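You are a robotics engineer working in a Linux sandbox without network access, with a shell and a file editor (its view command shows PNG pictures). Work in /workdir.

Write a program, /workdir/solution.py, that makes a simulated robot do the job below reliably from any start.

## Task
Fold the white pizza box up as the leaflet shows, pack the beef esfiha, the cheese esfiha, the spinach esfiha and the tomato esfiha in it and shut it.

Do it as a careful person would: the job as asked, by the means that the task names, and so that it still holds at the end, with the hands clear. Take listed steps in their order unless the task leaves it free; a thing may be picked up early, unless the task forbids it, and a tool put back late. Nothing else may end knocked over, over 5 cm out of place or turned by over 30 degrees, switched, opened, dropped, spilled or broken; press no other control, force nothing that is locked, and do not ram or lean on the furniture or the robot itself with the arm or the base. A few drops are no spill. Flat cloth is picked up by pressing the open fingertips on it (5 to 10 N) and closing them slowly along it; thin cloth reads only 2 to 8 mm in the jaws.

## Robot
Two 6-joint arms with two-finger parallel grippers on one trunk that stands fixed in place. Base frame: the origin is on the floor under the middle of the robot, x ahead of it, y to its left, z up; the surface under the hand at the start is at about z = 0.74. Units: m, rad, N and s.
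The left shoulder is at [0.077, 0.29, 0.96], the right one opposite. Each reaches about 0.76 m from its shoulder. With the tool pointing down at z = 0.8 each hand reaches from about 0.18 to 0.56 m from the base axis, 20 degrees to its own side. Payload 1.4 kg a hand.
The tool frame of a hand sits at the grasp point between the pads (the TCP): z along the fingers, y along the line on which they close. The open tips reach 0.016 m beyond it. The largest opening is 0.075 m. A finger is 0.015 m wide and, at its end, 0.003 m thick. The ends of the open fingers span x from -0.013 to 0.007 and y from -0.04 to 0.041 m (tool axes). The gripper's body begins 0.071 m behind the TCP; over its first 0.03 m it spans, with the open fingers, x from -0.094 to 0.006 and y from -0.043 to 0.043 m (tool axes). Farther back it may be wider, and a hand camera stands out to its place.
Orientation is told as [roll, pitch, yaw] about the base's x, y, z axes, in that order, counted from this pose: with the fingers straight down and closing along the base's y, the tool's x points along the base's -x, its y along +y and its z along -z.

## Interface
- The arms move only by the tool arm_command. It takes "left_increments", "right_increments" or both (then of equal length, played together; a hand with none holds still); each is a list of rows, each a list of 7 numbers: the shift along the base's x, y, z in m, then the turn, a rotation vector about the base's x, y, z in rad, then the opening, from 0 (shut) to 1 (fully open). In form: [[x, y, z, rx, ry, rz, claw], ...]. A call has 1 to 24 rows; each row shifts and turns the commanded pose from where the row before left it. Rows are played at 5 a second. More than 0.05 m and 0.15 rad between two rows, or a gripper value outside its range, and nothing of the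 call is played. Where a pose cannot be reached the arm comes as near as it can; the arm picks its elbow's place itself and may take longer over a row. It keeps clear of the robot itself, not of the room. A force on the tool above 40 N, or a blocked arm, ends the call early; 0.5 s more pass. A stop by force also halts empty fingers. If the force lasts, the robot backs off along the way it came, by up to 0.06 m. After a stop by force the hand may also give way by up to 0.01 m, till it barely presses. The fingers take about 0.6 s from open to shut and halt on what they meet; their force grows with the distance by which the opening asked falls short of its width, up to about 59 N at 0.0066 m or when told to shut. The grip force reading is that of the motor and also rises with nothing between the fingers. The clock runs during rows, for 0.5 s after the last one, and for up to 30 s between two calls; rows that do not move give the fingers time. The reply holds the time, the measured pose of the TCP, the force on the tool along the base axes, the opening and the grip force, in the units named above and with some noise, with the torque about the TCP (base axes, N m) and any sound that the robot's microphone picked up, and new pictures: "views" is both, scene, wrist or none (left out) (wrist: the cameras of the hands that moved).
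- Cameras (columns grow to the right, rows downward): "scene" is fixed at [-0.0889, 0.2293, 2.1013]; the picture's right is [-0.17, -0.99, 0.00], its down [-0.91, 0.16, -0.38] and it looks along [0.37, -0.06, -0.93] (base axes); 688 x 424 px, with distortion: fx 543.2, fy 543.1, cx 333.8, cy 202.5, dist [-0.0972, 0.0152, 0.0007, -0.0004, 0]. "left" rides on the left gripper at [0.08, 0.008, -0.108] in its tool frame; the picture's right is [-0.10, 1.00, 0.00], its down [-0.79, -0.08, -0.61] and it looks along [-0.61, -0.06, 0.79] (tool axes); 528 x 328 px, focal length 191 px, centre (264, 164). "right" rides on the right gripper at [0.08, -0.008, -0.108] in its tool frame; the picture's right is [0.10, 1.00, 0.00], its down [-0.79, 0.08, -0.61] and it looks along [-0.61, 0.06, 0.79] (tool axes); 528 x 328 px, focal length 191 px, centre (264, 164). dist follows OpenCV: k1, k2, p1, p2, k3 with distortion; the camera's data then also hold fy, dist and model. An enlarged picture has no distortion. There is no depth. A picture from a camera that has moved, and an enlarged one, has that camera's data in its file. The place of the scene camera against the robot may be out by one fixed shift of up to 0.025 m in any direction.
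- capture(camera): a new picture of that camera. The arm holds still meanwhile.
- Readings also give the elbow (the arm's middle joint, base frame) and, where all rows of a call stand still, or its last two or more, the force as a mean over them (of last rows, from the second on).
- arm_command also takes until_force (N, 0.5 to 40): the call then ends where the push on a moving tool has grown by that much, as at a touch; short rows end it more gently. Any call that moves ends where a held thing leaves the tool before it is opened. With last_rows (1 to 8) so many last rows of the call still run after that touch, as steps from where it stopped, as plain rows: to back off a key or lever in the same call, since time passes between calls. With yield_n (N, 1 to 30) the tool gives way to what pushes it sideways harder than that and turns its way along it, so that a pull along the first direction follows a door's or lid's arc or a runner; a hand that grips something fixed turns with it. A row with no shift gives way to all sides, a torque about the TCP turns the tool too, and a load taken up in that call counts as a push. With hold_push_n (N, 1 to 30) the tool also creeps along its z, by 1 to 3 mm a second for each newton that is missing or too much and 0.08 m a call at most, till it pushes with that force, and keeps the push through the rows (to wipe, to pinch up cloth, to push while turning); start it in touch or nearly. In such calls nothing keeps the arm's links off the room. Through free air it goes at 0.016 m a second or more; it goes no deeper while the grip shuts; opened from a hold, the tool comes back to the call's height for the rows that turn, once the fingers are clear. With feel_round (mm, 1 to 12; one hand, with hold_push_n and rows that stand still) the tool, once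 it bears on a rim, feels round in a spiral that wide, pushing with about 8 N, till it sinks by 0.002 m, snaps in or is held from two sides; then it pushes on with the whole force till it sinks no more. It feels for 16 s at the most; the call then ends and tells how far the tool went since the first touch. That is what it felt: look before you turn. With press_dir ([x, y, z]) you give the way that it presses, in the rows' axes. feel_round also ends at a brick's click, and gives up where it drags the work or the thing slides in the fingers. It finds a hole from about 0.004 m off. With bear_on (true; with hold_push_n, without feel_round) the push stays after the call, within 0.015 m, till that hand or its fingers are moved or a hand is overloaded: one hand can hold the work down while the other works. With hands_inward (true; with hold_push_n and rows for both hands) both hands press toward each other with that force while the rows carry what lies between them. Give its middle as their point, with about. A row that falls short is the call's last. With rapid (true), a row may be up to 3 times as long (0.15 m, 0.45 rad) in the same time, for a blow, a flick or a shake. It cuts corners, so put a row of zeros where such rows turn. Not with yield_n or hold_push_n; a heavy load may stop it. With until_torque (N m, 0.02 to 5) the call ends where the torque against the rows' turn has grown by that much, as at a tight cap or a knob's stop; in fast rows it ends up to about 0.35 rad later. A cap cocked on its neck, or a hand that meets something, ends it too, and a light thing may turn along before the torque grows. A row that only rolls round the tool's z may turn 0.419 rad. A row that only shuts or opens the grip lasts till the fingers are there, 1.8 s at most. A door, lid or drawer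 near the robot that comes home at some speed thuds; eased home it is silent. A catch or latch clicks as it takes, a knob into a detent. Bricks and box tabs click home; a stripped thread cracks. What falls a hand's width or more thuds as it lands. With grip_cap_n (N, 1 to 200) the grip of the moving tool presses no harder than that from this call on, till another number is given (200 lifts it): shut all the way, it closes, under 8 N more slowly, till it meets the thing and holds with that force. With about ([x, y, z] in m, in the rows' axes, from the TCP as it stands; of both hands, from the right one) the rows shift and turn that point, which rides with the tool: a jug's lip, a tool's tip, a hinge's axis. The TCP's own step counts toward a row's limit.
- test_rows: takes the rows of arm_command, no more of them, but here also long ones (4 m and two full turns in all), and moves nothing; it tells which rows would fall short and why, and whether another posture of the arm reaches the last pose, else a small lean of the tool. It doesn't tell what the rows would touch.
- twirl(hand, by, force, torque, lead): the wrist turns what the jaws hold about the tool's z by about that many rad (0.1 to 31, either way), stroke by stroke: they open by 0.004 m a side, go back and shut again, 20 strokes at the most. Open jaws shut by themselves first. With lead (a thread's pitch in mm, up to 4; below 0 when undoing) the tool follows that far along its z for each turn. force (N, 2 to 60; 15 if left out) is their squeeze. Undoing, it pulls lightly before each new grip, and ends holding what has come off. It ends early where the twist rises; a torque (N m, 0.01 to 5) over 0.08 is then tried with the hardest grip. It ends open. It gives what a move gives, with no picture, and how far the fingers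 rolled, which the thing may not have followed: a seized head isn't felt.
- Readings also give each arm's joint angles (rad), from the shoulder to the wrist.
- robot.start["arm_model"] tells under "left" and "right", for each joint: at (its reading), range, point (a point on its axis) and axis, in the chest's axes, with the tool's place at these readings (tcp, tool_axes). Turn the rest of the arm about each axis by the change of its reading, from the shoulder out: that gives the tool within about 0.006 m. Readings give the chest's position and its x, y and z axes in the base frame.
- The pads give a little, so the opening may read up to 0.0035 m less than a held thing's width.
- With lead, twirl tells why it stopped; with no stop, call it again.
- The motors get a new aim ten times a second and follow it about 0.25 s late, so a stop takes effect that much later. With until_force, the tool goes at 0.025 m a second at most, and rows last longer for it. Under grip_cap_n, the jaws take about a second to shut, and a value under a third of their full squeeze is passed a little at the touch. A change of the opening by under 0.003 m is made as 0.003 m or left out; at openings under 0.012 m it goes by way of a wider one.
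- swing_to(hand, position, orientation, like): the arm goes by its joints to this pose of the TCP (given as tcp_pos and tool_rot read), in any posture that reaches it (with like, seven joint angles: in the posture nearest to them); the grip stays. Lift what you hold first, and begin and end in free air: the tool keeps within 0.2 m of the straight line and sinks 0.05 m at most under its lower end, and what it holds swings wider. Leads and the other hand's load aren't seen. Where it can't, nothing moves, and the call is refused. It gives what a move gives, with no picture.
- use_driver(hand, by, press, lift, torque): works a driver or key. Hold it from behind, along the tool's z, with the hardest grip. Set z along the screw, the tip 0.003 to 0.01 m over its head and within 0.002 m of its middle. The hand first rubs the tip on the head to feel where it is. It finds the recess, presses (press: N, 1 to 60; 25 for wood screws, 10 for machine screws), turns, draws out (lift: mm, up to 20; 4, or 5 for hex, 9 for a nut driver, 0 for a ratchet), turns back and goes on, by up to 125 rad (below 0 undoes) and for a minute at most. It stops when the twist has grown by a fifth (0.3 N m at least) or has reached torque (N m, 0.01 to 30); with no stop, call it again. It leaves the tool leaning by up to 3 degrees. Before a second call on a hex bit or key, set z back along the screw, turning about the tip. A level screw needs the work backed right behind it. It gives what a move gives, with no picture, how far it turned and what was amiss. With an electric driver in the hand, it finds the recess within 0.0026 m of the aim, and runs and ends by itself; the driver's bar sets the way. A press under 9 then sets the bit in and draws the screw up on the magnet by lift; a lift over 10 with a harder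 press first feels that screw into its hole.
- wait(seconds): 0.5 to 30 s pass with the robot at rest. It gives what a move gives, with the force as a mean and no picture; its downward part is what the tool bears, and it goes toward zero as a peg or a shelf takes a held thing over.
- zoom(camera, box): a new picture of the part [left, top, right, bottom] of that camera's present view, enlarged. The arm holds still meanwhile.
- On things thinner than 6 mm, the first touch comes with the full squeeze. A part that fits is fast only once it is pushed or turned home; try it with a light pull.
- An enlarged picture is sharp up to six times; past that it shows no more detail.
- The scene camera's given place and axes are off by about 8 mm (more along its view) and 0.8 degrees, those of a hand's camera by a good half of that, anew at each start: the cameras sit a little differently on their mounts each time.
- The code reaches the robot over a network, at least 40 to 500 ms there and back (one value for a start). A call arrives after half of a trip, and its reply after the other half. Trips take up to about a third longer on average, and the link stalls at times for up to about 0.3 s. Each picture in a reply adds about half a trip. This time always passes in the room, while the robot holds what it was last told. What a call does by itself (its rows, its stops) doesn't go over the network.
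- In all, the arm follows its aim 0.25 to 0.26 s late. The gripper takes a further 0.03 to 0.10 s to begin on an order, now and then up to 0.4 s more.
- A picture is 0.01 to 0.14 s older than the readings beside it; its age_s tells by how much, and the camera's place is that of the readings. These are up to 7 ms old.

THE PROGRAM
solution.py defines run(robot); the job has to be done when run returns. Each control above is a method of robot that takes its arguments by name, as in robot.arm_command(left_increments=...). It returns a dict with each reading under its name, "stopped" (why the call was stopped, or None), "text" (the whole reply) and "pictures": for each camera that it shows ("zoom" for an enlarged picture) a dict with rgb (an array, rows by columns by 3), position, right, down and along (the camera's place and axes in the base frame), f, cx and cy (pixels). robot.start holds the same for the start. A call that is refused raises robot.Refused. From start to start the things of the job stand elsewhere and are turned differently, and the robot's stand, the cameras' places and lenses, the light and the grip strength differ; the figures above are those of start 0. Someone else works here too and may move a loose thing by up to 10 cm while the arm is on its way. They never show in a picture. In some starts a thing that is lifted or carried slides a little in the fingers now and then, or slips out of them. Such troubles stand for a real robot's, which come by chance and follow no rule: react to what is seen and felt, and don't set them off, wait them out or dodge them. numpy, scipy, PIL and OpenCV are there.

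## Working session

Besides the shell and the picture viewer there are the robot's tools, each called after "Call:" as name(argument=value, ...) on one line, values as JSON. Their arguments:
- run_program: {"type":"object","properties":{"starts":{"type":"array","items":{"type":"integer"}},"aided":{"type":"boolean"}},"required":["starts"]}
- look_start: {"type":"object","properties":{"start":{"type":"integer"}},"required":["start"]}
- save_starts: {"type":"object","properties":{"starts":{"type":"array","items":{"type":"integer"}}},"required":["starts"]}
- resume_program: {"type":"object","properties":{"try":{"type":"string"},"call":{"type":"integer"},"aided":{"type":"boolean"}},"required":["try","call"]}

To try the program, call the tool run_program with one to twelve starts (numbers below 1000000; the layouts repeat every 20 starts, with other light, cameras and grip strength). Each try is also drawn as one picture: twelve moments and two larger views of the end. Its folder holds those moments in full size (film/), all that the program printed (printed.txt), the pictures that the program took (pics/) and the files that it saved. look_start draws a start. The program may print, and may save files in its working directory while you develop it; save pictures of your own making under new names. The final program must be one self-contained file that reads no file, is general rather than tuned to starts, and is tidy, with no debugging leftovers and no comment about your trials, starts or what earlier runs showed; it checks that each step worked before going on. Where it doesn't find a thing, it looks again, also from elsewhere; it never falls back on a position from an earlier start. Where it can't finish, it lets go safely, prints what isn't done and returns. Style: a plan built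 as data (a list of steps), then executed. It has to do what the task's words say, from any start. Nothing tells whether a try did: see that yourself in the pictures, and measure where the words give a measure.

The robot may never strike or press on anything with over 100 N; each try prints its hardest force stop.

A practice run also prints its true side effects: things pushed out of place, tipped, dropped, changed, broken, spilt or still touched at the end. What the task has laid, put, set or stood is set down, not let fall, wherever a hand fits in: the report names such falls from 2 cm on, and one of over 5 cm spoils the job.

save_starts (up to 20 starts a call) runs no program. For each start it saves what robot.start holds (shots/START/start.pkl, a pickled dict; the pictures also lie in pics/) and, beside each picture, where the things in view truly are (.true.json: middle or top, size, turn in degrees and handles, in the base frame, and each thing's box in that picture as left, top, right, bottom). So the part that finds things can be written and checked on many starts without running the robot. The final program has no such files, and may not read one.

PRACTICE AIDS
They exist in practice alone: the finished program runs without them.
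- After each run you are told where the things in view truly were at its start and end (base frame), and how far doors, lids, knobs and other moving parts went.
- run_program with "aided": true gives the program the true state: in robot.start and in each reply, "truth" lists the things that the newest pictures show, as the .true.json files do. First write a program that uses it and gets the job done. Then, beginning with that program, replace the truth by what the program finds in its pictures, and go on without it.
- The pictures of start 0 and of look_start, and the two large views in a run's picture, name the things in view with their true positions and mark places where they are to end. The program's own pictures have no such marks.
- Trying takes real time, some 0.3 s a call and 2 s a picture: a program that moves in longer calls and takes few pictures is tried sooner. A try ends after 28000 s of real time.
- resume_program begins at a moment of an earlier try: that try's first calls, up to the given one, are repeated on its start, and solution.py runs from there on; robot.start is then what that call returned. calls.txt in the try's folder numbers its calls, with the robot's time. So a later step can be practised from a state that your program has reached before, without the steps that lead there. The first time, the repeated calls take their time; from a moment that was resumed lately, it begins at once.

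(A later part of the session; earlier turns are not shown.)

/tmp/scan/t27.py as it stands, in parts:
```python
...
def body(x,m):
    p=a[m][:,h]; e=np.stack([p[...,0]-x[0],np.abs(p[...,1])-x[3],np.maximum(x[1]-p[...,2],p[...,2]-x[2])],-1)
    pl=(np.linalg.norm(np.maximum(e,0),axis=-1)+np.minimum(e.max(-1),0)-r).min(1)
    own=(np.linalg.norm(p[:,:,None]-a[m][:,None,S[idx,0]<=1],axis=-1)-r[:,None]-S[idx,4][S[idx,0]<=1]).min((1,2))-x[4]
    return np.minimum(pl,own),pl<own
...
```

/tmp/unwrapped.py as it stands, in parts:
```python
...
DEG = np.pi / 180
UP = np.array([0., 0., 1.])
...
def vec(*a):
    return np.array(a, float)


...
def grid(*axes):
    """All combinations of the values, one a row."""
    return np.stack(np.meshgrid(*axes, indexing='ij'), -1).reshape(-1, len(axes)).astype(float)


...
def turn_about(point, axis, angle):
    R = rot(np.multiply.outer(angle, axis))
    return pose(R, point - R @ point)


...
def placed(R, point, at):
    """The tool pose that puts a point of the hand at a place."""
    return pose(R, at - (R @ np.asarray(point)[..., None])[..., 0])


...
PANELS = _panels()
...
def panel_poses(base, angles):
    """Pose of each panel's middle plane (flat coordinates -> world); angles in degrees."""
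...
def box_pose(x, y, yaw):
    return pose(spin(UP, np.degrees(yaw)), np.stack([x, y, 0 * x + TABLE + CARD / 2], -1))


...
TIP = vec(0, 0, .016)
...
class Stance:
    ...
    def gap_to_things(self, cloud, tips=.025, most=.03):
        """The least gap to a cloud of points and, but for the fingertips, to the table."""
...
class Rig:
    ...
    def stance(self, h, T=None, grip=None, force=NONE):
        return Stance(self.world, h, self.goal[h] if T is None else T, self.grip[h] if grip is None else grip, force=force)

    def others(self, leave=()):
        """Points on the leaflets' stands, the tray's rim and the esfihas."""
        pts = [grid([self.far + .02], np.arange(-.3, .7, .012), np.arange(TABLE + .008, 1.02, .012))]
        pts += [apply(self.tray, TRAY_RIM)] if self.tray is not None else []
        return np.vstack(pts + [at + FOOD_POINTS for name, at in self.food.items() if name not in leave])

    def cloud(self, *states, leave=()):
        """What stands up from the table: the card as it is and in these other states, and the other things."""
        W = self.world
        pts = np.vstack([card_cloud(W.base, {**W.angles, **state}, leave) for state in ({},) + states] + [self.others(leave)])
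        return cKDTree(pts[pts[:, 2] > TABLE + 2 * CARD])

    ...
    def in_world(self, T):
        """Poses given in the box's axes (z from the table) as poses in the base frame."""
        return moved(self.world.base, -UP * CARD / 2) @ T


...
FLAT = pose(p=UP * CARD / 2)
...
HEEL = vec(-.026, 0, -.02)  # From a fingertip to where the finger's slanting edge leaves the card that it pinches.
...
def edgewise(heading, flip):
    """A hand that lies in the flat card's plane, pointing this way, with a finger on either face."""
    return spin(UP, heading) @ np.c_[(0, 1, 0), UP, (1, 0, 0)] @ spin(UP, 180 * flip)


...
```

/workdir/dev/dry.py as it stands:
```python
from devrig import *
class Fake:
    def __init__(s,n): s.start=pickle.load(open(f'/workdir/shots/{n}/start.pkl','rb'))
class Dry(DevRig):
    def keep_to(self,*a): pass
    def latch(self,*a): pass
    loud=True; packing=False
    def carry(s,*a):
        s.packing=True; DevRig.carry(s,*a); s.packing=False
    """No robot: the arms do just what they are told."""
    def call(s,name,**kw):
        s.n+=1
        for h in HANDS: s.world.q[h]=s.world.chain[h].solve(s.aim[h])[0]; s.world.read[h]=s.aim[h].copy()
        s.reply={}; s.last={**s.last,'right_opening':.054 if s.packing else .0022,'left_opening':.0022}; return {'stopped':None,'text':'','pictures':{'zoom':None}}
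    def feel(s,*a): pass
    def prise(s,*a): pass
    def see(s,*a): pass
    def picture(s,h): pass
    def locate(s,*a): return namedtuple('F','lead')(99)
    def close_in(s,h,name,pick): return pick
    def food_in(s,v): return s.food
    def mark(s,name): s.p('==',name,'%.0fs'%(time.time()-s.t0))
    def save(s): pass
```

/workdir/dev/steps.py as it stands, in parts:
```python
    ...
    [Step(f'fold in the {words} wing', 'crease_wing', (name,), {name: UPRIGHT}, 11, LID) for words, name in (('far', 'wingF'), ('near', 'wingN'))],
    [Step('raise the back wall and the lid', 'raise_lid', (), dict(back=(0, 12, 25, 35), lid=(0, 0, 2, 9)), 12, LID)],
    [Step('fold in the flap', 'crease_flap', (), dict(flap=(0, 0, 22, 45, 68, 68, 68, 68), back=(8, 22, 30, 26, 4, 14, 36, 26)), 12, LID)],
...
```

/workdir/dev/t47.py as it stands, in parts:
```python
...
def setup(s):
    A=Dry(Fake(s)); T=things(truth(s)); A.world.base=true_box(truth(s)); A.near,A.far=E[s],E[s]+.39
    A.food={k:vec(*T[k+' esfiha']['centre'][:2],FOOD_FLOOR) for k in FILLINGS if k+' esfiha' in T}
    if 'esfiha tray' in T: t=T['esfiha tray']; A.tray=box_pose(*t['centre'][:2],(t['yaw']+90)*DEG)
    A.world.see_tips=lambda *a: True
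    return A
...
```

```bash
cd /workdir/dev; cat model.py | cut -c1-200; grep -n "def " job_twistwing.py | tr '\n' ';' | cut -c1-1200; awk '/def crease_wing|def fold_wing|def nip|def squeeze_wing/{p=1} /def raise_lid|def crease_flap|def roll_front/{p=0} p' job_twistwing.py | cut -c1-220 | head -70
```

```text
from kin import *

TABLE = 0.74
CARD = 0.003
RING = vec(0, .2361, 0)


def _panels():
    """The die-cut in mm, u across and v toward the lid: name -> (parent, hinge point, hinge axis, outline).
    fear and bear are the front and back ears; N and F are the sides near to and far from the robot."""
    def both(half):
        return half + [(-u, v) for u, v in half[::-1]]
    P = {
        'base': (None, (0, 0), (1, 0), both([(91.5, -96.6), (91.5, 96.6)])),
        'front': ('base', (0, -96.6), (-1, 0), both([(91.6, -144.5), (91.6, -96.6)])),
        'top': ('front', (0, -144.5), (-1, 0), both([(88.5, -151.4), (88.5, -144.5)])),
        'inner': ('top', (0, -151.4), (-1, 0), both([(33, -197), (35, -200), (65.5, -200), (67.5, -197), (85.8, -197), (88.5, -151.4)])),
        'back': ('base', (0, 96.6), (1, 0), both([(90.4, 96.6), (90.4, 144.7)])),
        'lid': ('back', (0, 144.7), (1, 0), both([(87, 144.7), (87, 327.5)])),
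        'flap': ('lid', (0, 327.5), (1, 0), both([(82, 327.5), (70.6, 366.7)])),
    }
    for s, tag in ((-1, 'N'), (1, 'F')):
        def side(pts):
            return [(s * u, v) for u, v in pts][::s]
        P['side' + tag] = ('base', (s * 91.5, 0), (0, -s), side([(91.5, -93.3), (139.2, -93.3), (139.2, 93.3), (91.5, 93.3)]))
        P['fear' + tag] = ('side' + tag, (s * 116, -93.2), (-1, 0), side([(94.3, -152.8), (127, -152.8), (137.3, -133), (137.3, -93.2), (94.3, -93.2)]))
        P['bear' + tag] = ('side' + tag, (s * 116, 93.2), (1, 0), side([(94.3, 93.2), (137.3, 93.2), (137.3, 128.4), (127.2, 148.4), (94.3, 148.4)]))
        P['wing' + tag] = ('lid', (s * 87, 236), (0, -s), side([(87, 150.8), (94.5, 152.2), (103, 157.8), (110.7, 166.9), (119, 179.3), (126.6, 194), (126.6, 304.5), (87, 320)]))
    return {k: (p, vec(*h, 0) / 1000, vec(*a, 0), np.array(o, float) / 1000) for k, (p, h, a, o) in P.items()}


PANELS = _panels()
FOLDS = [k for k in PANELS if k != 'base']


def panel_poses(base, angles):
    """Pose of each panel's middle plane (flat coordinates -> world); angles in degrees."""
    out = {'base': base}
    for name in FOLDS:
        parent, point, axis, _ = PANELS[name]
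        out[name] = out[parent] @ turn_about(point, axis, np.radians(angles.get(name, 0)))
    return out


def box_pose(x, y, yaw):
    return pose(spin(UP, np.degrees(yaw)), np.stack([x, y, 0 * x + TABLE + CARD / 2], -1))


def hand_shapes(opening):
    """Convex parts of a hand, in tool coordinates."""
    cuts = [grid((-.006, .007), (0, .002), (.016,)), grid((-.036, .007), (0, .008), (-.014,)),
            np.r_[grid((-.075, .008), (0,), (-.05,)), grid((-.075, -.004), (.035,), (-.055,))],
            grid((-.094, .008), (0, .035), (-.068,))]
    fingers = [(np.r_[a, b] + [0, opening / 2, 0]) * [1, s, 1] for a, b in zip(cuts, cuts[1:]) for s in (-1, 1)]
    rails = np.r_[grid((-.094, .008), (-.065, .065), (-.061,)), grid((-.094, .008), (-.052, .052), (-.085,))]
    return fingers + [rails, grid((-.09, -.012), (-.033, .033), (-.085, -.18)),
                      grid((-.02, .08), (-.012, .012), (-.125, -.135)), grid((.06, .116), (-.03, .03), (-.088, -.146))]
8:def lowest_tip(R):;13:def edgewise(heading, flip):;18:def free_edge(name, states):;30:    def __init__(self, name, along, flip, wedge, lean):;35:    def attitude(self, wedge, lean=None):;38:    def finger(self, outward):;42:    def pushing(self, states, depth, outward=WIDE / 2, wedge=None):;51:    def level(self):;58:    def holds(self, h, us, vs, cloud):;75:    def pair(self, h, paths, cost, grip, us, vs, states, push=NONE):;88:    def softness(self, h, T, point=TIP):;94:    def feel(self, h, T, point, level=TABLE):;108:    def begin(self, h, T, grip, hold, force):;114:    def hold(self, h, T, force):;118:    def local(self, h):;122:    def let_go(self, h):;126:    def work(self, h, poses, forces=NONE, grips=None, **kw):;137:    def prise(self, h, grasp, states, push, lever):;144:        def poses(at, lean, yaw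):;147:        def where():;167:    def trace(self, *a):;172:    def raise_side(self, name):;202:    def twist(self, name, tip, heading, leans, firsts, lasts, us, vs, ends={}):;206:        def poses(ways, shares, ends=ends):;235:    def fold_ear(self, name):;239:    def crease_wing(self, name):;243:    def crease_flap(self):;246:    def squeeze_wing(self, name):;270:    de
    def crease_wing(self, name):
        s = np.sign(PANELS[name][1][0])
        self.twist(name, (s * .113, .288), -90, -s * vec(-10, 0, 15, 30, 45, 55), (0, 15), (125, 112), INSIDE, INSIDE)

    def squeeze_wing(self, name):
        """Pushes a wing past square with the side of one finger, the other behind the lid, and squeezes the two together."""
        W, h, s = self.world, 'left', np.sign(PANELS[name][1][0])
        # the fingers' place outward of the hinge, opening, gap behind the lid (mm), push (N)
        table = vec((42, 38, 7, 0), (20, 38, 7, 0), (6, 38, 7, 3), (-8, 35, 5, 5), (-20, 28, 2, 4), (-32, 22, 0, 2), (-36, 19, 0, 0), (-36, 19, 0, 0))
        lid, grips = panel_poses(FLAT, W.angles)['lid'], table[:, 1] / 1000
        tips = np.c_[s * (.087 + table[:, 0] / 1000), np.full(len(table), .286), grips / 2 - CARD / 2 - table[:, 2] / 1000]
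        g = vec(*[(s > 0, lean) for lean in (-10, 0, 15, 30)], *[(s < 0, lean) for lean in (40, 50)])
        paths = lid @ placed(edgewise(-90 - s * g[:, 1], g[:, 0])[:, None], TIP, tips)
        lift = lid[:3, 1] * .06
        cost, i, hold = self.pair(h, self.in_world(np.concatenate([moved(paths[:, [0, -1]], lift), paths], 1)), (g[:, 1] / 70) ** 2, .04,
                                  INSIDE, INSIDE, [], vec(5, 0, 0))
        self.trace('plan', None, None, (cost, g[i], apply(inv(W.base) @ hold, TIP)[:2] * 1000))
        self.begin(h, self.in_world(moved(paths[i, 0], lift)), grips[0], hold, 26)
        for k in range(len(table)):
            self.work(h, paths[i, k], vec(-s * table[k, 3], 0, 0), grips[k])
            self.trace('squeeze', h, TIP, (np.round((self.local(h) - paths[i, k])[:3, 3] * 1000), self.last[h + '_opening'], self.last[h + '_finger_force']))
        self.call('wait', seconds=2)
        self.work(h, np.array([moved(paths[i, -1], lid[:3, 2] * .014)] * 3), grips=.06)
        self.work(h, moved(paths[i, -1], lid[:3, 2] * .014 + lift))
        self.let_go(other(h))
        W.doubt(.003, .7, **{name: (92, 6), 'back': (None, 4), 'lid': (None, 4)})
        self.see(h)
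```

```bash
cd /workdir; grep -l "squeeze_wing" runs/*/solution.py | sed 's/.solution.py//' | tr '\n' ' '; echo; for d in $(grep -l "squeeze_wing" runs/*/solution.py | sed 's/.solution.py//' | tail -4); do echo "== $d"; ls $d | tr '\n' ' '; echo; tail -12 $d/printed.txt | cut -c1-260; done; ls -la --time-style=full-iso dev/job_twistwing.py
```

```text
-rw-r--r-- 1 agent agent 21686 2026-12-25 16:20:03.342596689 +0000 dev/job_twistwing.py
```

```bash
cd /workdir/dev; cat e30.py e21.py b.sh | cut -c1-200; wc -l devlib.py devrig.py dry.py; cat devrig.py | cut -c1-220 | head -70
```

```text
def run(robot):
    A=resumed(robot,84); A.loud=True; A.mute=('felt',); A.go_on(7)
def run(robot):
    DevRig(robot).go_on()
#!/bin/bash
cd /workdir/dev
cat kin.py model.py vis.py world.py space.py find.py rig.py eyes.py job.py steps.py devlib.py devrig.py "$@" | grep -vE '^from (devrig|kin|vis|model|job|devlib|world|rig|food|seq|space|find|eyes|steps
python3 -m py_compile ../solution.py
  33 devlib.py
  88 devrig.py
  23 dry.py
 144 total
from devlib import *
from steps import *
import pickle, os, time
np.set_printoptions(linewidth=200, suppress=True, precision=1, legacy='1.25')
class DevRig(Worker):
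    mute=('prise','felt','in','rise','roll','down','carry','tuck','home','twisted','over','see','locate','tips','place')
    cheat=loud=False
    def __init__(self, robot, resume=None):
        self.log=[]; self.spent={}; self.n=0; self.known={}; self.out=open('trace.txt','w'); self.brief=open('brief.txt','w')
        if resume:
            d=pickle.load(open(resume,'rb'))
            class Fake: start=d['start']
            Job.__init__(self,Fake); self.robot=robot; self.start=d['start']
            for k,v in d['world'].items(): setattr(self.world,k,v)
            W=self.world
            if len(W.x)>STATES: k=np.r_[:60,66:len(W.x)]; W.x,W.P=W.x[k],W.P[np.ix_(k,k)]
            for k,v in d['rig'].items():
                if k not in('mute','things','carrying','loud'): setattr(self,k,v)
            if 'left_tcp_pos' in robot.start: self.last=robot.start; self.world.note(robot.start)
        else:
            Job.__init__(self,robot); self.start=robot.start
        self.reply=robot.start; self.t0=time.time()
    def p(self,*a,quiet=False):
        print(*a,file=self.out,flush=True)
        if not quiet: print(*a,file=self.brief,flush=True)
        if str(a[0]).startswith(('GAVE','TIME')) or self.loud and not quiet: print(*a)
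    def mark(self,name):
        w={k:v for k,v in vars(self.world).items() if k not in('chain',)}
        r={k:v for k,v in vars(self).items() if k not in('brief','spent','robot','world','log','start','out','reply','last','t0')}
        pickle.dump(dict(start=self.start,world=w,rig=r),open(f'state_{self.n}.pkl','wb')); self.p(f'== {name} @{self.n} {time.time()-self.t0:.0f}s')
    def call(self,name,**kw):
        W=self.world
        before=dict(x=W.x.copy(),P=W.P.astype('f4'),base=W.base.copy(),angles=dict(W.angles),seen_at=dict(W.seen_at)) if name in('capture','zoom') else None
        t=time.time(); r=Job.call(self,name,**kw); self.n+=1; self.spent[name]=self.spent.get(name,0)+time.time()-t
        self.log.append((self.n,name,{k:v for k,v in kw.items() if 'incr' not in k},{k:v for k,v in r.items() if k!='pictures'},before,r.get('pictures'),{h:a.copy() for h,a in self.aim.items()}))
        self.reply=r
        if r.get('stopped'): self.p('STOP',self.n,r['stopped'][:90])
        for line in r['text'].split('\n'):
            if any(w in line.lower() for w in('sound','click','thud','heard','out of reach')): self.p('HEARD',self.n,line.replace('hand out of reach, approached as far as the arm can','')[:100],quiet='reach' in line)
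        for k,x in things(r).items():
            if 'esfiha' in k or k=='white pizza box':
                c=vec(*x['centre']); d=c-self.known.get(k,c); self.known[k]=c
                if np.linalg.norm(d)>.012: self.p('MOVED',self.n,k[:11],np.round(d*1000),quiet=bool(self.carrying))
        return r
    def tip(self,h,point=TIP):
        return apply(inv(self.world.base)@self.tool(h),point)*1000+[0,0,1.5]
    def angs(self):
        old=getattr(self,'_angs',{}); new=true_angles(self.reply); ch={k:a for k,a in new.items() if abs(a-old.get(k,0))>1}
        self._angs={**old,**ch}; return ' '.join('%s=%d'%(k,round(a)) for k,a in ch.items())
    def off(self):
        B=true_box(self.reply); W=self.world
        return '' if B is None else np.r_[(W.base-B)[:2,3]*1000,np.degrees(rotvec(W.base[:3,:3]@B[:3,:3].T)[2])]
    def trace(self,tag,h,point,extra):
        q=tag in self.mute
        if tag=='food': extra=' '.join('%s%s'%(k[0],np.round((p-self.known.get(k+' esfiha',p))[:2]*1000)) for k,p in self.food.items())
        if tag=='table': extra='%.3f %.3f'%extra
        if h is None: self.p(self.n,tag,extra,self.off() if tag in('see','locate') else '',quiet=q); return
        self.p(self.n,tag,h[0],self.tip(h,point),'F',np.round(self.world.base[:3,:3].T@self.last[h+'_force']),extra,self.angs(),self.off(),quiet=q)
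    def survey(self,*a):
        r=Worker.survey(self,*a); W=self.world
        old=getattr(self,'_told',{}); T=true_angles(self.reply) or W.angles
        self.p(self.n,'box',np.round(np.r_[W.base[:2,3]*1000,np.degrees(rotvec(W.base[:3,:3])[2])]),self.off(),' '.join('%s=%d(%+d)'%(k,round(a),round(W.angles[k]-a)) for k,a in T.items() if abs(a-old.get(k,0))>2 or abs(
        if self.cheat: sync(self)
        return r
    def attempt(self,step,cost):
        self.mark(f'{step.words} {cost:.1f}'); Worker.attempt(self,step,cost)
    def go_on(self,first=None,last=99):
        try:
            if first is None: self.prepare()
            for stage in PLAN[first or 0:last]: self.take(stage)
```

```bash
cd /workdir/dev; cat dry.py | cut -c1-260; cat dryall.sh | cut -c1-200; sed -n '70,88p' devrig.py | cut -c1-260; cat space.py | cut -c1-200
```

```text
from devrig import *
class Fake:
    def __init__(s,n): s.start=pickle.load(open(f'/workdir/shots/{n}/start.pkl','rb'))
class Dry(DevRig):
    def keep_to(self,*a): pass
    def latch(self,*a): pass
    loud=True; packing=False
    def carry(s,*a):
        s.packing=True; DevRig.carry(s,*a); s.packing=False
    """No robot: the arms do just what they are told."""
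    def call(s,name,**kw):
        s.n+=1
        for h in HANDS: s.world.q[h]=s.world.chain[h].solve(s.aim[h])[0]; s.world.read[h]=s.aim[h].copy()
        s.reply={}; s.last={**s.last,'right_opening':.054 if s.packing else .0022,'left_opening':.0022}; return {'stopped':None,'text':'','pictures':{'zoom':None}}
    def feel(s,*a): pass
    def prise(s,*a): pass
    def see(s,*a): pass
    def picture(s,h): pass
    def locate(s,*a): return namedtuple('F','lead')(99)
    def close_in(s,h,name,pick): return pick
    def food_in(s,v): return s.food
    def mark(s,name): s.p('==',name,'%.0fs'%(time.time()-s.t0))
    def save(s): pass
#!/bin/bash
cd /workdir/dev; export OMP_NUM_THREADS=1 OPENBLAS_NUM_THREADS=1
echo "$@" | tr ' ' '\n' | xargs -P2 -I{} sh -c 'timeout 400 python3 t47.py {} > /tmp/dry{}.txt 2>&1'
for s in "$@"; do echo -n "$s: "; python3 - $s <<'P'
import sys,re
t=open(f'/tmp/dry{sys.argv[1]}.txt').read(); out=[]
for b in t.split('== ')[1:]:
    L=b.split('\n'); name=re.sub(r'fold in the |raise the |pack the | esfiha| wall| over the ears| and the lid| the','',' '.join(L[0].split()[:-1]))
    plans=[l for l in L if ' plan ' in l]; slid=len(plans)>1 and 'pack' not in L[0]
    c=re.search(r"plan \((?:'\w+', \[([^\]]*)\]|([\d.]+))",plans[-1]) if plans else None
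    c=min(float(x) for x in (c[1] or c[2]).split(',')) if c else None
    if slid or (c or 0)>1.7 or 'While' in b: out.append(name+(' >' if slid else ' ')+('%.1f'%c if c is not None else '')+(' !'+re.search(r'While.*: (.*)',b)[1] if 'While' in b else ''))
print('; '.join(out),'END' if '== end' in t else t[-200:])
P
done
            for stage in PLAN[first or 0:last]: self.take(stage)
            self.mark('end')
        except Trouble as e: self.p('GAVE UP',e)
        finally: self.save()
    def back_off(self):
        import sys; self.p(self.n,'BACK OFF',str(sys.exc_info()[1])[:80]); Worker.back_off(self)
    def save(self):
        self.p('TIME %.0f cpu %.0f sim %.0f'%(time.time()-self.t0,time.process_time(),self.last['time_s']),{k:round(v) for k,v in self.spent.items()})
        pickle.dump(self.log,open('log.pkl','wb'))
def sync(A):
    B=true_box(A.reply)
    if B is not None: A.world.base=B
    A.world.angles.update(true_angles(A.reply))
def resumed(robot,run,n=None):
    import glob
    files=glob.glob(f'/workdir/runs/{run:03d}_*/state_{n if n else "*"}.pkl'); q=np.r_[robot.start['left_joint angles'],robot.start['right_joint angles']]
    def far(f):
        w=pickle.load(open(f,'rb'))['world']['q']; return np.abs(np.r_[w['left'],w['right']]-q[JOINTS+[7+j for j in JOINTS]]).max()
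    f=min(files,key=far); A=DevRig(robot,resume=f); A.p('from',f,round(far(f),3)); A.angs(); return A
from world import *

TIP = vec(0, 0, .016)
WIDE = .075
NONE = vec(0, 0, 0)
STIFFNESS = vec(165, 305, 280, 15.5, 14, 10)
# Balls (link, x, y, z, radius in mm) that stand for an upright arm and its hand; those off the middle plane come in pairs.
BALLS = [(1, 0, 0, 0, 56), (1, 0, 0, 90, 42), (1, 0, 0, 180, 42),
         (2, -1, 0, 270, 71), (2, -51, 0, 351, 42), (2, -55, 0, 448, 35), (2, -59, 0, 509, 50),
         (3, -122, 0, 558, 34), (3, -125, 0, 592, 33), (3, -139, 15, 579, 19),
         (4, -64, 0, 573, 32), (4, -63, 0, 595, 33),
         (5, -42, 0, -95, 26), (5, -45, 32, -70, 20), (5, -90, 57, -59, 6), (5, 0, 57, -61, 8), (5, -95, 12, -82, 6),
         (5, 86, 0, -120, 24), (5, 41, 0, -114, 12),
         (6, -53, 23, -51, 7), (6, -20, 6, -30, 12), (6, -1, 3, 0, 10)]
BALLS = np.array([(j, x, s * y, z, r) for j, x, y, z, r in BALLS for s in ((1, -1) if y else (1,))]) / (1, 1000, 1000, 1000, 1000)
LINK, RADIUS = BALLS[:, 0].astype(int), BALLS[:, 4]


@lru_cache(None)
def hand_skin(opening, step=.011):
    """Points on the skin of a hand, in tool coordinates."""
    pts = []
    for part in hand_shapes(opening):
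        for a, b, c in part[ConvexHull(part).simplices]:
            n = int(max(np.linalg.norm(e) for e in (a - b, b - c, c - a)) / step) + 1
            pts += [a + (b - a) * i / n + (c - a) * j / n for i in range(n + 1) for j in range(n + 1 - i)]
    pts = np.array(pts)
    return pts[np.unique(np.round(pts / step), axis=0, return_index=True)[1]]


def _card_points(step=.005):
    pts = {}
    for name, (_, _, _, outline) in PANELS.items():
        lo, hi = outline.min(0) + 1e-4, outline.max(0) - 1e-4
        flat = grid(*[np.linspace(a, b, int((b - a) / step) + 2) for a, b in zip(lo, hi)], [0])
        pts[name] = flat[inside(outline, flat)]
    return pts


CARD_POINTS = _card_points()


def card_cloud(base, angles, leave=()):
    poses = panel_poses(base, angles)
    return np.vstack([apply(poses[k], pts) for k, pts in CARD_POINTS.items() if k not in leave])


def pressing(world, h, q, force):
    """The joint angles to ask for so that the soft arm truly stands at q and there presses with its fingertips."""
    ch, told = world.chain[h], world.command_for(h, q)
    if force.any():
        told += (ch.jacobian(q, apply(ch.forward(q), TIP))[..., :3, :] * force[..., None]).sum(-2) / STIFFNESS
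    return told


class Stance:
    """An arm at some true tool poses (or true joint angles): how much room it has there, in m."""

    def __init__(self, world, h, T=None, opening=0., q=None, force=NONE):
        ch = world.chain[h]
        q, spare = ch.solve(T) if q is None else (q, np.inf)
        told = pressing(world, h, q, force)
        self.q, self.T, self.opening, self.caution = q, ch.forward(q), opening, world.caution
        limits = .1 * np.minimum(told - ch.range[:, 0], ch.range[:, 1] - told).min(-1)
        self.reach = np.minimum(np.minimum(spare, ch.solve(ch.forward(told))[1]), limits) - world.caution
        F = ch.frames(np.stack([q, told]))
        links = [f @ inv(upright) @ pose(p=ch.stack[1]) for f, upright in zip(F, ch.upright[:5])] + [F[5] @ ch.tool] * 2
        balls = BALLS[:, 1:4] + np.outer((LINK == 6) * np.sign(BALLS[:, 2]), (0, opening / 2, 0))
        self.balls = np.concatenate([apply(link, balls[LINK == j]) for j, link in enumerate(links)], -2)
        wrist, r = self.balls[..., LINK > 2, :], RADIUS[LINK > 2]
        platform = np.linalg.norm(wrist - np.clip(wrist, *PLATFORM[:2]), axis=-1) - PLATFORM[2]
        shoulder = np.linalg.norm(wrist[..., None, :] - self.balls[..., None, :2, :], axis=-1) - RADIUS[:2]
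        foot = ch.points[0] * (1, 1, 0)
        pedestal = np.linalg.norm(wrist - np.clip(wrist, foot + UP * .87, foot + UP), axis=-1) - .048
        self.body = (np.minimum(np.minimum(platform, pedestal), shoulder.min(-1)) - r).min((0, -1)) - .005 - world.caution
        self.own = np.minimum(self.reach, self.body)

    def part(self, which):
        some = copy(self)
        some.T, some.balls = self.T[which], self.balls[:, which]
        return some

    def gap_to_arm(self, arm):
        """The least gap to the other arm, over all of that arm's poses."""
        gaps = []
        for mine, theirs in zip(self.balls, arm.balls):
            b = theirs.reshape(-1, 3)
            d = np.sqrt(np.maximum(dot(mine, mine)[..., None] + dot(b, b) - 2 * mine @ b.T, 0))
            gaps.append(((d - np.resize(RADIUS, len(b))).min(-1) - RADIUS).min(-1))
        return np.minimum(*gaps) - .005 - self.caution

    def gap_to_things(self, cloud, tips=.025, most=.03):
        """The least gap to a cloud of points and, but for the fingertips, to the table."""
        skin = hand_skin(round(self.opening, 3))
        pts = apply(self.T, skin)
        gap = (pts[..., skin[:, 2] < TIP[2] - tips, 2] - TABLE - CARD).min(-1, initial=most)
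        arm, r = self.balls[0][..., (LINK > 1) & (LINK < 5), :], RADIUS[(LINK > 1) & (LINK < 5)]
        gap = np.minimum(gap, (arm[..., 2] - r - TABLE).min(-1))
        if cloud.n:
            gap = np.minimum(gap, cloud.query(pts, distance_upper_bound=most)[0].min(-1) - .003)
            gap = np.minimum(gap, (cloud.query(arm, distance_upper_bound=.1)[0] - r).min(-1))
        return np.minimum(gap, most)


def squeeze(gap, wanted):
    """A cost that rises as a gap falls under what is wanted, steeply once it is gone."""
    return np.maximum(1 - gap / wanted, 0) ** 2 + np.maximum(-gap, 0) * 1000
```

```bash
cd /workdir/dev; cat rig.py | grep -v "self.trace" | cut -c1-200 | sed -n '1,135p'
```

```text
from find import *

FLEX = vec(.06, .06, .06, .5, .5, .5) * DEG
FELL_SHORT = re.compile(r'(left|right) hand out of reach.*?row (\d+).*?short by ([\d.]+) m')
PARK = {'left': pose(down(20), [.27, .45, .98]), 'right': pose(down(-20), [.27, -.42, .96])}


class Trouble(Exception):
    pass


class OutOfReach(Trouble):
    pass


class Rig:
    """Moves the hands to true poses and keeps the world model up to date."""

    def __init__(self, robot):
        self.robot, self.last = robot, robot.start
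        self.world = World(robot.start)
        self.aim = {h: read_pose(robot.start, h) for h in HANDS}
        self.goal = {h: self.aim[h].copy() for h in HANDS}
        self.grip = dict.fromkeys(HANDS, WIDE)
        self.push = dict.fromkeys(HANDS, vec(0, 0, 0))
        self.near, self.far, self.tray, self.food = 0, 1, None, {}
        self.holding, self.carrying, self.clicks = {}, (), 0

    def call(self, name, **kw):
        try:
            reply = getattr(self.robot, name)(**kw)
        except self.robot.Refused as refusal:
            raise Trouble(str(refusal)) from refusal
        if 'left_tcp_pos' in reply:
            self.last = reply
            self.world.note(reply)
        self.clicks += str(reply.get('heard')).count('click')
        return reply

    def command(self, h, T, force):
        ch = self.world.chain[h]
        return ch.forward(np.clip(pressing(self.world, h, ch.solve(T)[0], force), *(ch.range + (.015, -.015)).T))

    def play(self, paths, step=.03, turn=.12, carrying=False, **kw):
        """paths: hand -> list of (true pose, opening or None, force), played together."""
        rows, leg_of, start = {h: [] for h in paths}, [], dict(self.aim)
        for k, points in enumerate(zip(*paths.values())):
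            legs = {}
            for h, (T, grip, force) in zip(paths, points):
                aim, grip = self.command(h, T, vec(*force)), self.grip[h] if grip is None else grip
                legs[h] = aim[:3, 3] - self.aim[h][:3, 3], rotvec(aim[:3, :3] @ self.aim[h][:3, :3].T), self.grip[h], grip
                self.aim[h], self.goal[h], self.grip[h], self.push[h] = aim, T, grip, vec(*force)
            n = int(max(max(np.linalg.norm(s) / step, np.linalg.norm(r) / turn) for s, r, _, _ in legs.values())) + 1
            leg_of += [k] * n
            for h, (s, r, g0, g1) in legs.items():
                rows[h] += [[*(s / n).tolist(), *(r / n).tolist(), float(np.clip((g0 + (g1 - g0) * (i + 1) / n) / WIDE, 0, 1))] for i in range(n)]
        for i in range(0, len(leg_of), 24):
            reply = self.call('arm_command', **{h + '_increments': r[i:i + 24] for h, r in rows.items()}, **kw)
            short = {h: (i + int(k), float(m)) for h, k, m in FELL_SHORT.findall(reply['text'])}
            if why := reply['stopped']:
                at = re.search(r'row (\d+)', why)
                at = min(i + (int(at[1]) - 1 if at else 23), len(leg_of) - 1)
                for h in rows:
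                    self.aim[h], self.goal[h] = self.world.read[h], self.world.tool(h)
                    self.push[h], self.grip[h] = NONE, rows[h][at][6] * WIDE
                if carrying or 'left the tool' not in why:
                    raise Trouble(why)
                return self.play({h: path[leg_of[at]:] for h, path in paths.items()}, step, turn, **kw)
            if any(m + np.linalg.norm(np.sum(rows[h][k:i + 24] + [[0] * 7], 0)[:3]) > .009 for h, (k, m) in short.items()):
                for h in rows:
                    played = np.array(rows[h][:min(short.values())[0]])
                    played[-1, :6] *= max(1 - short.get(h, (0, 0))[1] / (np.linalg.norm(played[-1, :3]) + 1e-6), 0)
                    self.aim[h], self.goal[h] = reduce(nudged, played, start[h]), self.world.tool(h)
                    self.grip[h] = played[-1, 6] * WIDE
                raise OutOfReach('a pose is out of reach')

    def go(self, h, T, grip=None, force=NONE, **kw):
        self.play({h: [(T, grip, force)]}, **kw)

    def tool(self, h):
        """The true pose of a tool, with the bending of the links under its load."""
        ch, T = self.world.chain[h], self.world.tool(h)
        J = ch.jacobian(ch.solve(T)[0], apply(T, TIP))
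        bend = -J @ (FLEX * (self.push[h] @ J[:3]))
        return placed(rot(bend[3:]) @ T[:3, :3], TIP, apply(T, TIP) + bend[:3])

    def heading(self, h, at):
        to = at - self.world.chain[h].points[0]
        return np.degrees(np.arctan2(to[1], to[0]))

    def stance(self, h, T=None, grip=None, force=NONE):
        return Stance(self.world, h, self.goal[h] if T is None else T, self.grip[h] if grip is None else grip, force=force)

    def others(self, leave=()):
        """Points on the leaflets' stands, the tray's rim and the esfihas."""
        pts = [grid([self.far + .02], np.arange(-.3, .7, .012), np.arange(TABLE + .008, 1.02, .012))]
        pts += [apply(self.tray, TRAY_RIM)] if self.tray is not None else []
        return np.vstack(pts + [at + FOOD_POINTS for name, at in self.food.items() if name not in leave])

    def cloud(self, *states, leave=()):
        """What stands up from the table: the card as it is and in these other states, and the other things."""
        W = self.world
        pts = np.vstack([card_cloud(W.base, {**W.angles, **state}, leave) for state in ({},) + states] + [self.others(leave)])
        return cKDTree(pts[pts[:, 2] > TABLE + 2 * CARD])

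    def route(self, h, start, T, grip, arm):
        """Poses that lead from start to T (up, over by the joints, down) past the other arm, or None."""
        ch, cloud = self.world.chain[h], self.cloud()
        ends = []
        for end in (start, T):
            home = unit((ch.points[0] - end[:3, 3]) * (1, 1, 0))
            steps = [(0, 0)] + [(up, back) for up in (.03, .065, .11, .17, .25) for back in (0, .3, .7)]
            shifts = np.array([up * (UP + back * home) for up, back in steps])
            S = Stance(self.world, h, moved(end, np.linspace(0, shifts, 9)), grip)
            room, things = np.minimum(S.own, S.gap_to_arm(arm)), S.gap_to_things(cloud, tips=-1)
            if end is T and room[0, 0] < -.006:
                return None
            free = room.min(0) > min(room[0, 0], .003) - .003
            free[0] = things[0, 0] > .02
            cost = np.linalg.norm(shifts, axis=1) + vec(*steps)[:, 1] * .1 + np.clip(min(things[0, 0], .01) - things.min(0), 0, 1) * 30
            ends.append([(S.q[-1, i], cost[i], room[-1, i]) for i in np.flatnonzero(free)])
        park = ch.solve(PARK[h])[0]
        ways = [(ca + cb + .3 * len(via), [qa] + via + [qb], min(ra, rb)) for qa, ca, ra in ends[0] for qb, cb, rb in ends[1] for via in ([], [park])]
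        best = np.inf, None
        for cost, stops, room in sorted(ways, key=lambda way: way[0])[:120]:
            if cost > best[0]:
                break
            q = np.vstack([np.linspace(p, r, int((np.abs(r - p) / (.07, .07, .1, .13, .13, .14)).max()) + 2)[1:] for p, r in zip(stops, stops[1:])])
            S = Stance(self.world, h, None, grip, np.r_[stops[:1], q])
            gap = min(S.body.min(), S.gap_to_arm(arm).min())
            if gap > min(room, .005) - .003:
                things = S.gap_to_things(cloud, tips=-1).min()
                cost += squeeze(max(gap, 0), .035) * .4 + squeeze(things, .02)
                if things > .003 and cost < best[0]:
                    best = cost, list(S.T) + [T]
```

```bash
cd /workdir/dev; cat t47.py | cut -c1-240; sed -n '135,184p' rig.py | grep -v "self.trace" | cut -c1-200; grep -h "table" ../runs/08[4-8]*/brief.txt | cut -c1-60 | awk '{print $3,$4}' | sort | uniq | tr '\n' ';' | cut -c1-700
```

```text
from dry import *
from t42 import truth
import sys
E=[.205,.155,.155,.305,.155,.255,.305,.205,.255,.255,.355,.305,.305,.155,.255,.255,.305,.155,.205,.255]
def setup(s):
    A=Dry(Fake(s)); T=things(truth(s)); A.world.base=true_box(truth(s)); A.near,A.far=E[s],E[s]+.39
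    A.food={k:vec(*T[k+' esfiha']['centre'][:2],FOOD_FLOOR) for k in FILLINGS if k+' esfiha' in T}
    if 'esfiha tray' in T: t=T['esfiha tray']; A.tray=box_pose(*t['centre'][:2],(t['yaw']+90)*DEG)
    A.world.see_tips=lambda *a: True
    return A
if __name__=='__main__':
  for s in map(int,sys.argv[1:]):
    print('#########',s); A=setup(s); A.mute+=('pinched','gripped','shift','scoop')
    try: A.learn_arm('left'); A.learn_arm('right')
    except Trouble as e: print('calib',e)
    A.go_on(0)
                    best = cost, list(S.T) + [T]
        return best[1]

    def travel(self, **targets):
        """Takes hands to (pose, opening), one after the other, parking one or both in between where they would meet."""
        parks = [[]] + [[(h, (PARK[h], None)) for h in hands] for hands in (HANDS[:1], HANDS[1:], HANDS, HANDS[::-1])]
        for moves in [park + list(targets.items())[::order] for park in parks for order in (1, -1)[:len(targets)]]:
            at, grips, paths = dict(self.goal), dict(self.grip), []
            for h, (T, grip) in moves:
                grip = grips[h] if grip is None else grip
                path = self.route(h, at[h], T, max(grips[h], grip), self.stance(other(h), at[other(h)], grips[other(h)]))
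                if path is None or self.push[h].any():
                    break
                paths.append({h: [(p, grip if i else None, NONE) for i, p in enumerate(path)]})
                at[h], grips[h] = T, grip
            else:
                for path in paths:
                    self.play(path, step=.049, turn=.149)
                return
        raise Trouble('no clear way for the hands')

    def back_off(self):
        """Sets down what is carried, lets go, and draws the hands back."""
        for h in sorted(HANDS, key=lambda h: h in self.holding):
            pressed_down = self.holding.pop(h, [NONE])[0][2] < 0
            if self.carrying and .04 < self.last[h + '_opening'] < .062:
                place = min(self.carrying, key=lambda T: np.linalg.norm((T - self.goal[h])[:2, 3]))
                with suppress(Trouble):
                    self.play({h: [(moved(place, UP * z), None, NONE) for z in (max((self.goal[h] - place)[2, 3], 0), .004, 0)]})
            T, grip = self.tool(h), min(max(self.grip[h], self.last[h + '_opening'] + .012, .025), WIDE)
            ways = moved(T, vec(UP * .015 - T[:3, 2] * .035, UP * .04, (.02, 0, .035))[int(pressed_down):])
            with suppress(Trouble):
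                self.play({h: [(T, None, NONE)] * 2 + [(T, grip, NONE)] * 4})
            with suppress(Trouble):
                self.go(h, ways[np.minimum(self.stance(h, ways).own, .01).argmax()], grip_cap_n=200)
        self.carrying = ()

    def picture(self, h):
        """A view from a hand at rest. An idle hand's aim is drawn toward its reading, so that the two don't drift apart."""
        self.call('wait', seconds=.5)
        for hand in HANDS:
            read, aim = self.world.read[hand], self.aim[hand]
            off = np.r_[(read - aim)[:3, 3], rotvec(read[:3, :3] @ aim[:3, :3].T)]
            if not self.push[hand].any():
                self.aim[hand] = nudged(aim, off * np.clip(np.linalg.norm(off * (1, 1, 1, .2, .2, .2)) / .008, .2, 1))
        return self.world.view(h, self.call('capture', camera=h)['pictures'][h])

    def in_world(self, T):
        """Poses given in the box's axes (z from the table) as poses in the base frame."""
        return moved(self.world.base, -UP * CARD / 2) @ T
0.139 0.531;0.139 0.539;0.139 0.542;0.172 0.557;0.181 0.562;0.184 0.563;0.194 0.581;0.200 0.588;0.208 0.602;0.242 0.640;0.244 0.635;0.244 0.638;0.245 0.636;0.246 0.646;0.248 0.634;0.248 0.641;0.248 0.647;0.290 0.685;0.297 0.706;0.300 0.703;0.300 0.717;0.308 0.709;0.364 0.763;0.365 0.764;
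```

```bash
cd /workdir/dev; cat > t90.py <<'E'
from t47 import *
A=setup(1); W=A.world; A.food={}; A.tray=None
full=dict(sideN=90,sideF=90,fearN=90,fearF=90,bearN=90,bearF=90,front=90,top=81,inner=98,back=35,lid=9)
def poses(name,tip,heading,ways,shares):
    parent,hinge,axis,_=PANELS[name]; flip,lean,last=ways.T
    carrier=panel_poses(FLAT,W.angles)[parent]
    turn=turn_about(hinge,axis,np.radians(np.outer(last,shares)))
    R,out=edgewise(heading+lean,flip),np.cross(UP,axis)
    return carrier@turn@placed(R,TIP,vec(*tip,0)+np.outer(np.maximum(-R@HEEL@out-.016,0),out))[:,None]
back=float(sys.argv[1]); 
for far,x,y,yaw in [(.545,.365,.1,0),(.545,.33,.05,0),(.645,.365,.1,0),(.745,.42,.1,0)]:
    A.far=far; W.base=box_pose(x,y,yaw*DEG); W.angles.update(full); W.angles['back']=back
    for name in('wingN','wingF'):
        s=np.sign(PANELS[name][1][0]); res=[]
        for v in (.288,.26):
            g=grid((0,1),-s*vec(-30,-15,0,15,30,45,60,75,90),(110,125,140))
            P=A.in_world(poses(name,(s*.113,v),-90,g,np.linspace(0,1,7)))
            S=A.stance('left',P,.003)
            oth=S.gap_to_things(cKDTree(A.others()),tips=1).min(1)
            card=S.gap_to_things(A.cloud(leave=[name]),.02).min(1)
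            for i in range(len(g)): res.append((min(S.reach[i].min(),S.body[i].min(),oth[i],card[i]+.005),v,g[i],S.reach[i].min(),S.body[i].min(),oth[i],card[i]))
        for last in (110,125,140):
            r=sorted([r for r in res if r[2][2]==last],key=lambda r:-r[0])[:2]
            print(far,x,y,name,last,' | '.join('v%.3f f%d lean%d: reach %d body %d oth %d card %d'%(q[1],q[2][0],-s*q[2][1],*[1000*a for a in q[3:]]) for q in r))
E
python3 t90.py 35 2>&1 | tail -30
```

```text
0.545 0.365 0.1 wingN 110 v0.288 f1 lean0: reach 26 body 26 oth 30 card -1 | v0.288 f1 lean15: reach 31 body 11 oth 30 card -2
0.545 0.365 0.1 wingN 125 v0.288 f1 lean-15: reach 5 body 31 oth 30 card -1 | v0.288 f1 lean0: reach 26 body 27 oth 30 card -1
0.545 0.365 0.1 wingN 140 v0.288 f1 lean0: reach 26 body 30 oth 30 card -1 | v0.260 f1 lean-15: reach 16 body 24 oth 30 card -1
0.545 0.365 0.1 wingF 110 v0.260 f1 lean0: reach -24 body 185 oth -26 card -26 | v0.288 f1 lean0: reach -31 body 184 oth -29 card -29
0.545 0.365 0.1 wingF 125 v0.288 f0 lean15: reach -38 body 169 oth -14 card -14 | v0.260 f0 lean15: reach -42 body 170 oth -16 card -16
0.545 0.365 0.1 wingF 140 v0.288 f0 lean15: reach -38 body 145 oth -13 card -13 | v0.260 f0 lean15: reach -42 body 146 oth -16 card -16
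0.545 0.33 0.05 wingN 110 v0.288 f1 lean-15: reach 20 body 0 oth 30 card -2 | v0.260 f1 lean-15: reach 33 body -7 oth 30 card -2
0.545 0.33 0.05 wingN 125 v0.288 f1 lean-15: reach 20 body 1 oth 30 card -1 | v0.288 f1 lean0: reach 38 body -7 oth 30 card -1
0.545 0.33 0.05 wingN 140 v0.288 f1 lean-15: reach 21 body 2 oth 30 card -2 | v0.288 f1 lean0: reach 37 body -6 oth 30 card -1
0.545 0.33 0.05 wingF 110 v0.288 f1 lean0: reach -17 body 157 oth -18 card -18 | v0.260 f1 lean0: reach -9 body 158 oth -19 card -19
0.545 0.33 0.05 wingF 125 v0.260 f1 lean15: reach -20 body 143 oth -34 card -34 | v0.288 f1 lean15: reach -35 body 149 oth -28 card -28
0.545 0.33 0.05 wingF 140 v0.260 f1 lean15: reach -38 body 118 oth -34 card -34 | v0.260 f0 lean30: reach -40 body 131 oth -28 card -28
0.645 0.365 0.1 wingN 110 v0.288 f1 lean0: reach 26 body 26 oth 30 card -1 | v0.288 f1 lean15: reach 31 body 11 oth 30 card -2
0.645 0.365 0.1 wingN 125 v0.288 f1 lean-15: reach 5 body 31 oth 30 card -1 | v0.288 f1 lean0: reach 26 body 27 oth 30 card -1
0.645 0.365 0.1 wingN 140 v0.288 f1 lean0: reach 26 body 30 oth 30 card -1 | v0.260 f1 lean-15: reach 16 body 24 oth 30 card -1
0.645 0.365 0.1 wingF 110 v0.260 f1 lean0: reach -24 body 185 oth 30 card -1 | v0.288 f1 lean0: reach -31 body 184 oth 30 card 0
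0.645 0.365 0.1 wingF 125 v0.288 f0 lean15: reach -38 body 169 oth 26 card -1 | v0.260 f0 lean15: reach -42 body 170 oth 26 card -2
0.645 0.365 0.1 wingF 140 v0.288 f0 lean15: reach -38 body 145 oth 26 card -2 | v0.260 f0 lean15: reach -42 body 146 oth 26 card -2
0.745 0.42 0.1 wingN 110 v0.288 f1 lean30: reach 29 body 21 oth 30 card 0 | v0.288 f1 lean0: reach 25 body 62 oth 30 card -1
0.745 0.42 0.1 wingN 125 v0.288 f1 lean30: reach 15 body 21 oth 30 card -1 | v0.260 f1 lean30: reach 24 body 4 oth 30 card -1
0.745 0.42 0.1 wingN 140 v0.260 f1 lean30: reach 11 body 4 oth 30 card -1 | v0.288 f1 lean0: reach 25 body 62 oth 30 card -1
0.745 0.42 0.1 wingF 110 v0.260 f1 lean0: reach -29 body 197 oth 30 card -2 | v0.288 f1 lean0: reach -40 body 191 oth 30 card -2
0.745 0.42 0.1 wingF 125 v0.260 f1 lean0: reach -49 body 197 oth 30 card -2 | v0.260 f0 lean15: reach -54 body 211 oth 30 card -2
0.745 0.42 0.1 wingF 140 v0.260 f0 lean15: reach -54 body 186 oth 30 card -2 | v0.288 f0 lean0: reach -57 body 192 oth 30 card -1
```

```bash
cd /workdir; for d in runs/088_*; do echo $d $(grep "^== " $d/brief.txt | grep -i "wing\|back wall\|flap" | sed 's/== //' | tr '\n' ';' | cut -c1-220) $(grep -m1 table $d/brief.txt | cut -c1-40); done; cat dev/devlib.py | cut -c1-200
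```

```text
runs/088_start100
runs/088_start101
runs/088_start102
runs/088_start103
runs/088_start104
runs/088_start105
runs/088_start106
runs/088_start72
from world import *
TN={'left side':'sideN','right side':'sideF','left front ear':'fearN','right front ear':'fearF','left back ear':'bearN','right back ear':'bearF','front wall':'front','wall top':'top','inner wall':'inn
def things(r):
    t=r.get('truth') or []
    return {x['name']:x for x in (t['things'] if isinstance(t,dict) else t)}
def true_angles(r):
    return {TN.get(k[16:],k[16:]):x['now'] for k,x in things(r).items() if 'now' in x}
def true_box(r):
    T=things(r)
    if 'white pizza box' not in T: return None
    b=T['white pizza box']; src=[[0,0]]; dst=[b['centre'][:2]]
    for k,p in (('left side',(-.0915,0)),('right side',(.0915,0)),('front wall',(0,-.0966)),('back wall',(0,.0966))):
        if 'white pizza box '+k in T: src.append(p); dst.append(T['white pizza box '+k]['pivot'][:2])
    src=np.array(src,float); dst=np.array(dst); yaw=np.radians(b['yaw'])
    if len(src)>2:
        a=src-src.mean(0); c=dst-dst.mean(0)
        yaw=np.arctan2((a[:,0]*c[:,1]-a[:,1]*c[:,0]).sum(),(a*c).sum())
    t=dst.mean(0)-rot([0,0,yaw])[:2,:2]@src.mean(0)
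    return box_pose(t[0],t[1],yaw)
def draw(fit_or_view, base=None, angles=None, found=None):
    v=fit_or_view; im=v.rgb.copy()
    im[v.hidden]=im[v.hidden]//2+np.uint8([0,0,60])
    rim=rim_in_view(v,base,angles)
    if len(rim['px']):
        off,clear=edge_offsets(v,rim,2)
        for p,o,c in zip(rim['px'],off,clear):
            cv2.circle(im,tuple(np.int32(np.round(p))),1,(0,220,0) if c>.3 and abs(o)<1.2 else (255,0,0),-1)
    return im
def sheet(ims,cols,path='/tmp/a.png',w=None):
    h,w0=ims[0].shape[:2]; w=w or w0; h=h*w//w0
    ims=[cv2.resize(i,(w,h),interpolation=cv2.INTER_AREA) for i in ims]
    while len(ims)%cols: ims.append(0*ims[0])
    cv2.imwrite(path,np.vstack([np.hstack(ims[i:i+cols]) for i in range(0,len(ims),cols)])[...,::-1])
```

```bash
cd /workdir; for d in runs/08[4-7]_*; do [ -f $d/brief.txt ] && echo $d $(grep "^== " $d/brief.txt | grep -i "wing\|back wall\|flap" | sed 's/== //; s/fold in the //; s/raise the //; s/ [0-9]*s$//; s/wall and the lid//' | tr '\n' ';' | cut -c1-120) $(grep -m1 table $d/brief.txt | cut -d' ' -f3-4); done | tail -26
```

```text
runs/084_start61 far wing 0.8 @333;near wing 16.6 @371;back 0.8 @422;flap 0.4 @461; 0.139 0.531
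runs/084_start62 far wing 1.0 @329;near wing 2.0 @367;back 1.0 @419;flap 0.4 @457; 0.184 0.563
runs/084_start64 far wing 30.0 @346;near wing 25.1 @397;back 0.9 @450;flap 0.4 @488; 0.139 0.542
runs/084_start66 far wing 2.4 @359;near wing 6.6 @408;near wing 2.6 @432;back 9.8 @472;flap 0.4 @522; 0.308 0.709
runs/084_start67 far wing 30.0 @326;near wing 1.7 @376;back 1.0 @416;flap 0.4 @454; 0.194 0.581
runs/084_start68 far wing 2.6 @325;near wing 30.0 @375;back 0.7 @428;flap 0.2 @466; 0.244 0.638
runs/084_start69 far wing 2.4 @331;near wing 30.0 @381;back 0.9 @435;flap 0.3 @473; 0.245 0.636
runs/084_start70 far wing 2.8 @333;near wing 5.0 @383;back 30.0 @434;flap 0.4 @485; 0.364 0.763
runs/084_start71 far wing 0.8 @320;near wing 5.4 @358;back 0.8 @409;flap 0.4 @447; 0.290 0.685
runs/084_start73 near wing 4.4 @323;far wing 21.0 @375;back 1.0 @427;flap 0.4 @465; 0.172 0.557
runs/084_start75 far wing 0.7 @315;near wing 26.9 @353;back 1.3 @406;flap 0.4 @444; 0.246 0.646
runs/084_start79 near wing 2.7 @325;far wing 1.1 @376;back 1.0 @414;flap 0.4 @451; 0.242 0.640
runs/085_start75
runs/086_start75
runs/087_start60 far wing 2.0 @329;near wing 2.4 @379;back 0.7 @433;flap 0.4 @471; 0.200 0.588
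runs/087_start63 far wing 2.6 @330;near wing 5.5 @380;back 3.7 @430;flap 0.4 @480; 0.300 0.717
runs/087_start65 far wing 30.0 @313;near wing 30.0 @363;back 1.0 @414;flap 0.4 @452; 0.248 0.634
runs/087_start72 far wing 23.2 @475;near wing 5.7 @523;near wing 1.5 @576;back 30.0 @598;back 1.1 @649;flap 0.4 @686;flap 0.9 @710;flap 0.297 0.706
runs/087_start74 far wing 1.1 @336;near wing 17.4 @374;back 0.8 @425;flap 0.4 @462; 0.248 0.641
runs/087_start76 far wing 3.1 @310;near wing 5.6 @360;back 5.4 @412;flap 0.4 @462; 0.300 0.703
runs/087_start77 near wing 1.8 @330;far wing 19.3 @370;back 0.8 @421;flap 0.1 @459; 0.139 0.539
runs/087_start78 far wing 1.2 @310;near wing 2.6 @348;back 0.7 @398;flap 0.4 @436; 0.208 0.602
runs/087_start82 far wing 1.3 @371;near wing 2.3 @409;back 0.7 @458;flap 0.4 @496; 0.181 0.562
runs/087_start89 far wing 2.6 @340;near wing 30.0 @390;back 0.8 @443;flap 0.3 @481; 0.244 0.635
runs/087_start90 far wing 4.5 @332;near wing 5.7 @382;back 30.0 @433;flap 0.4 @484; 0.365 0.764
runs/087_start95 far wing 0.9 @319;near wing 11.4 @357;back 0.8 @408;flap 0.4 @446; 0.248 0.647
```

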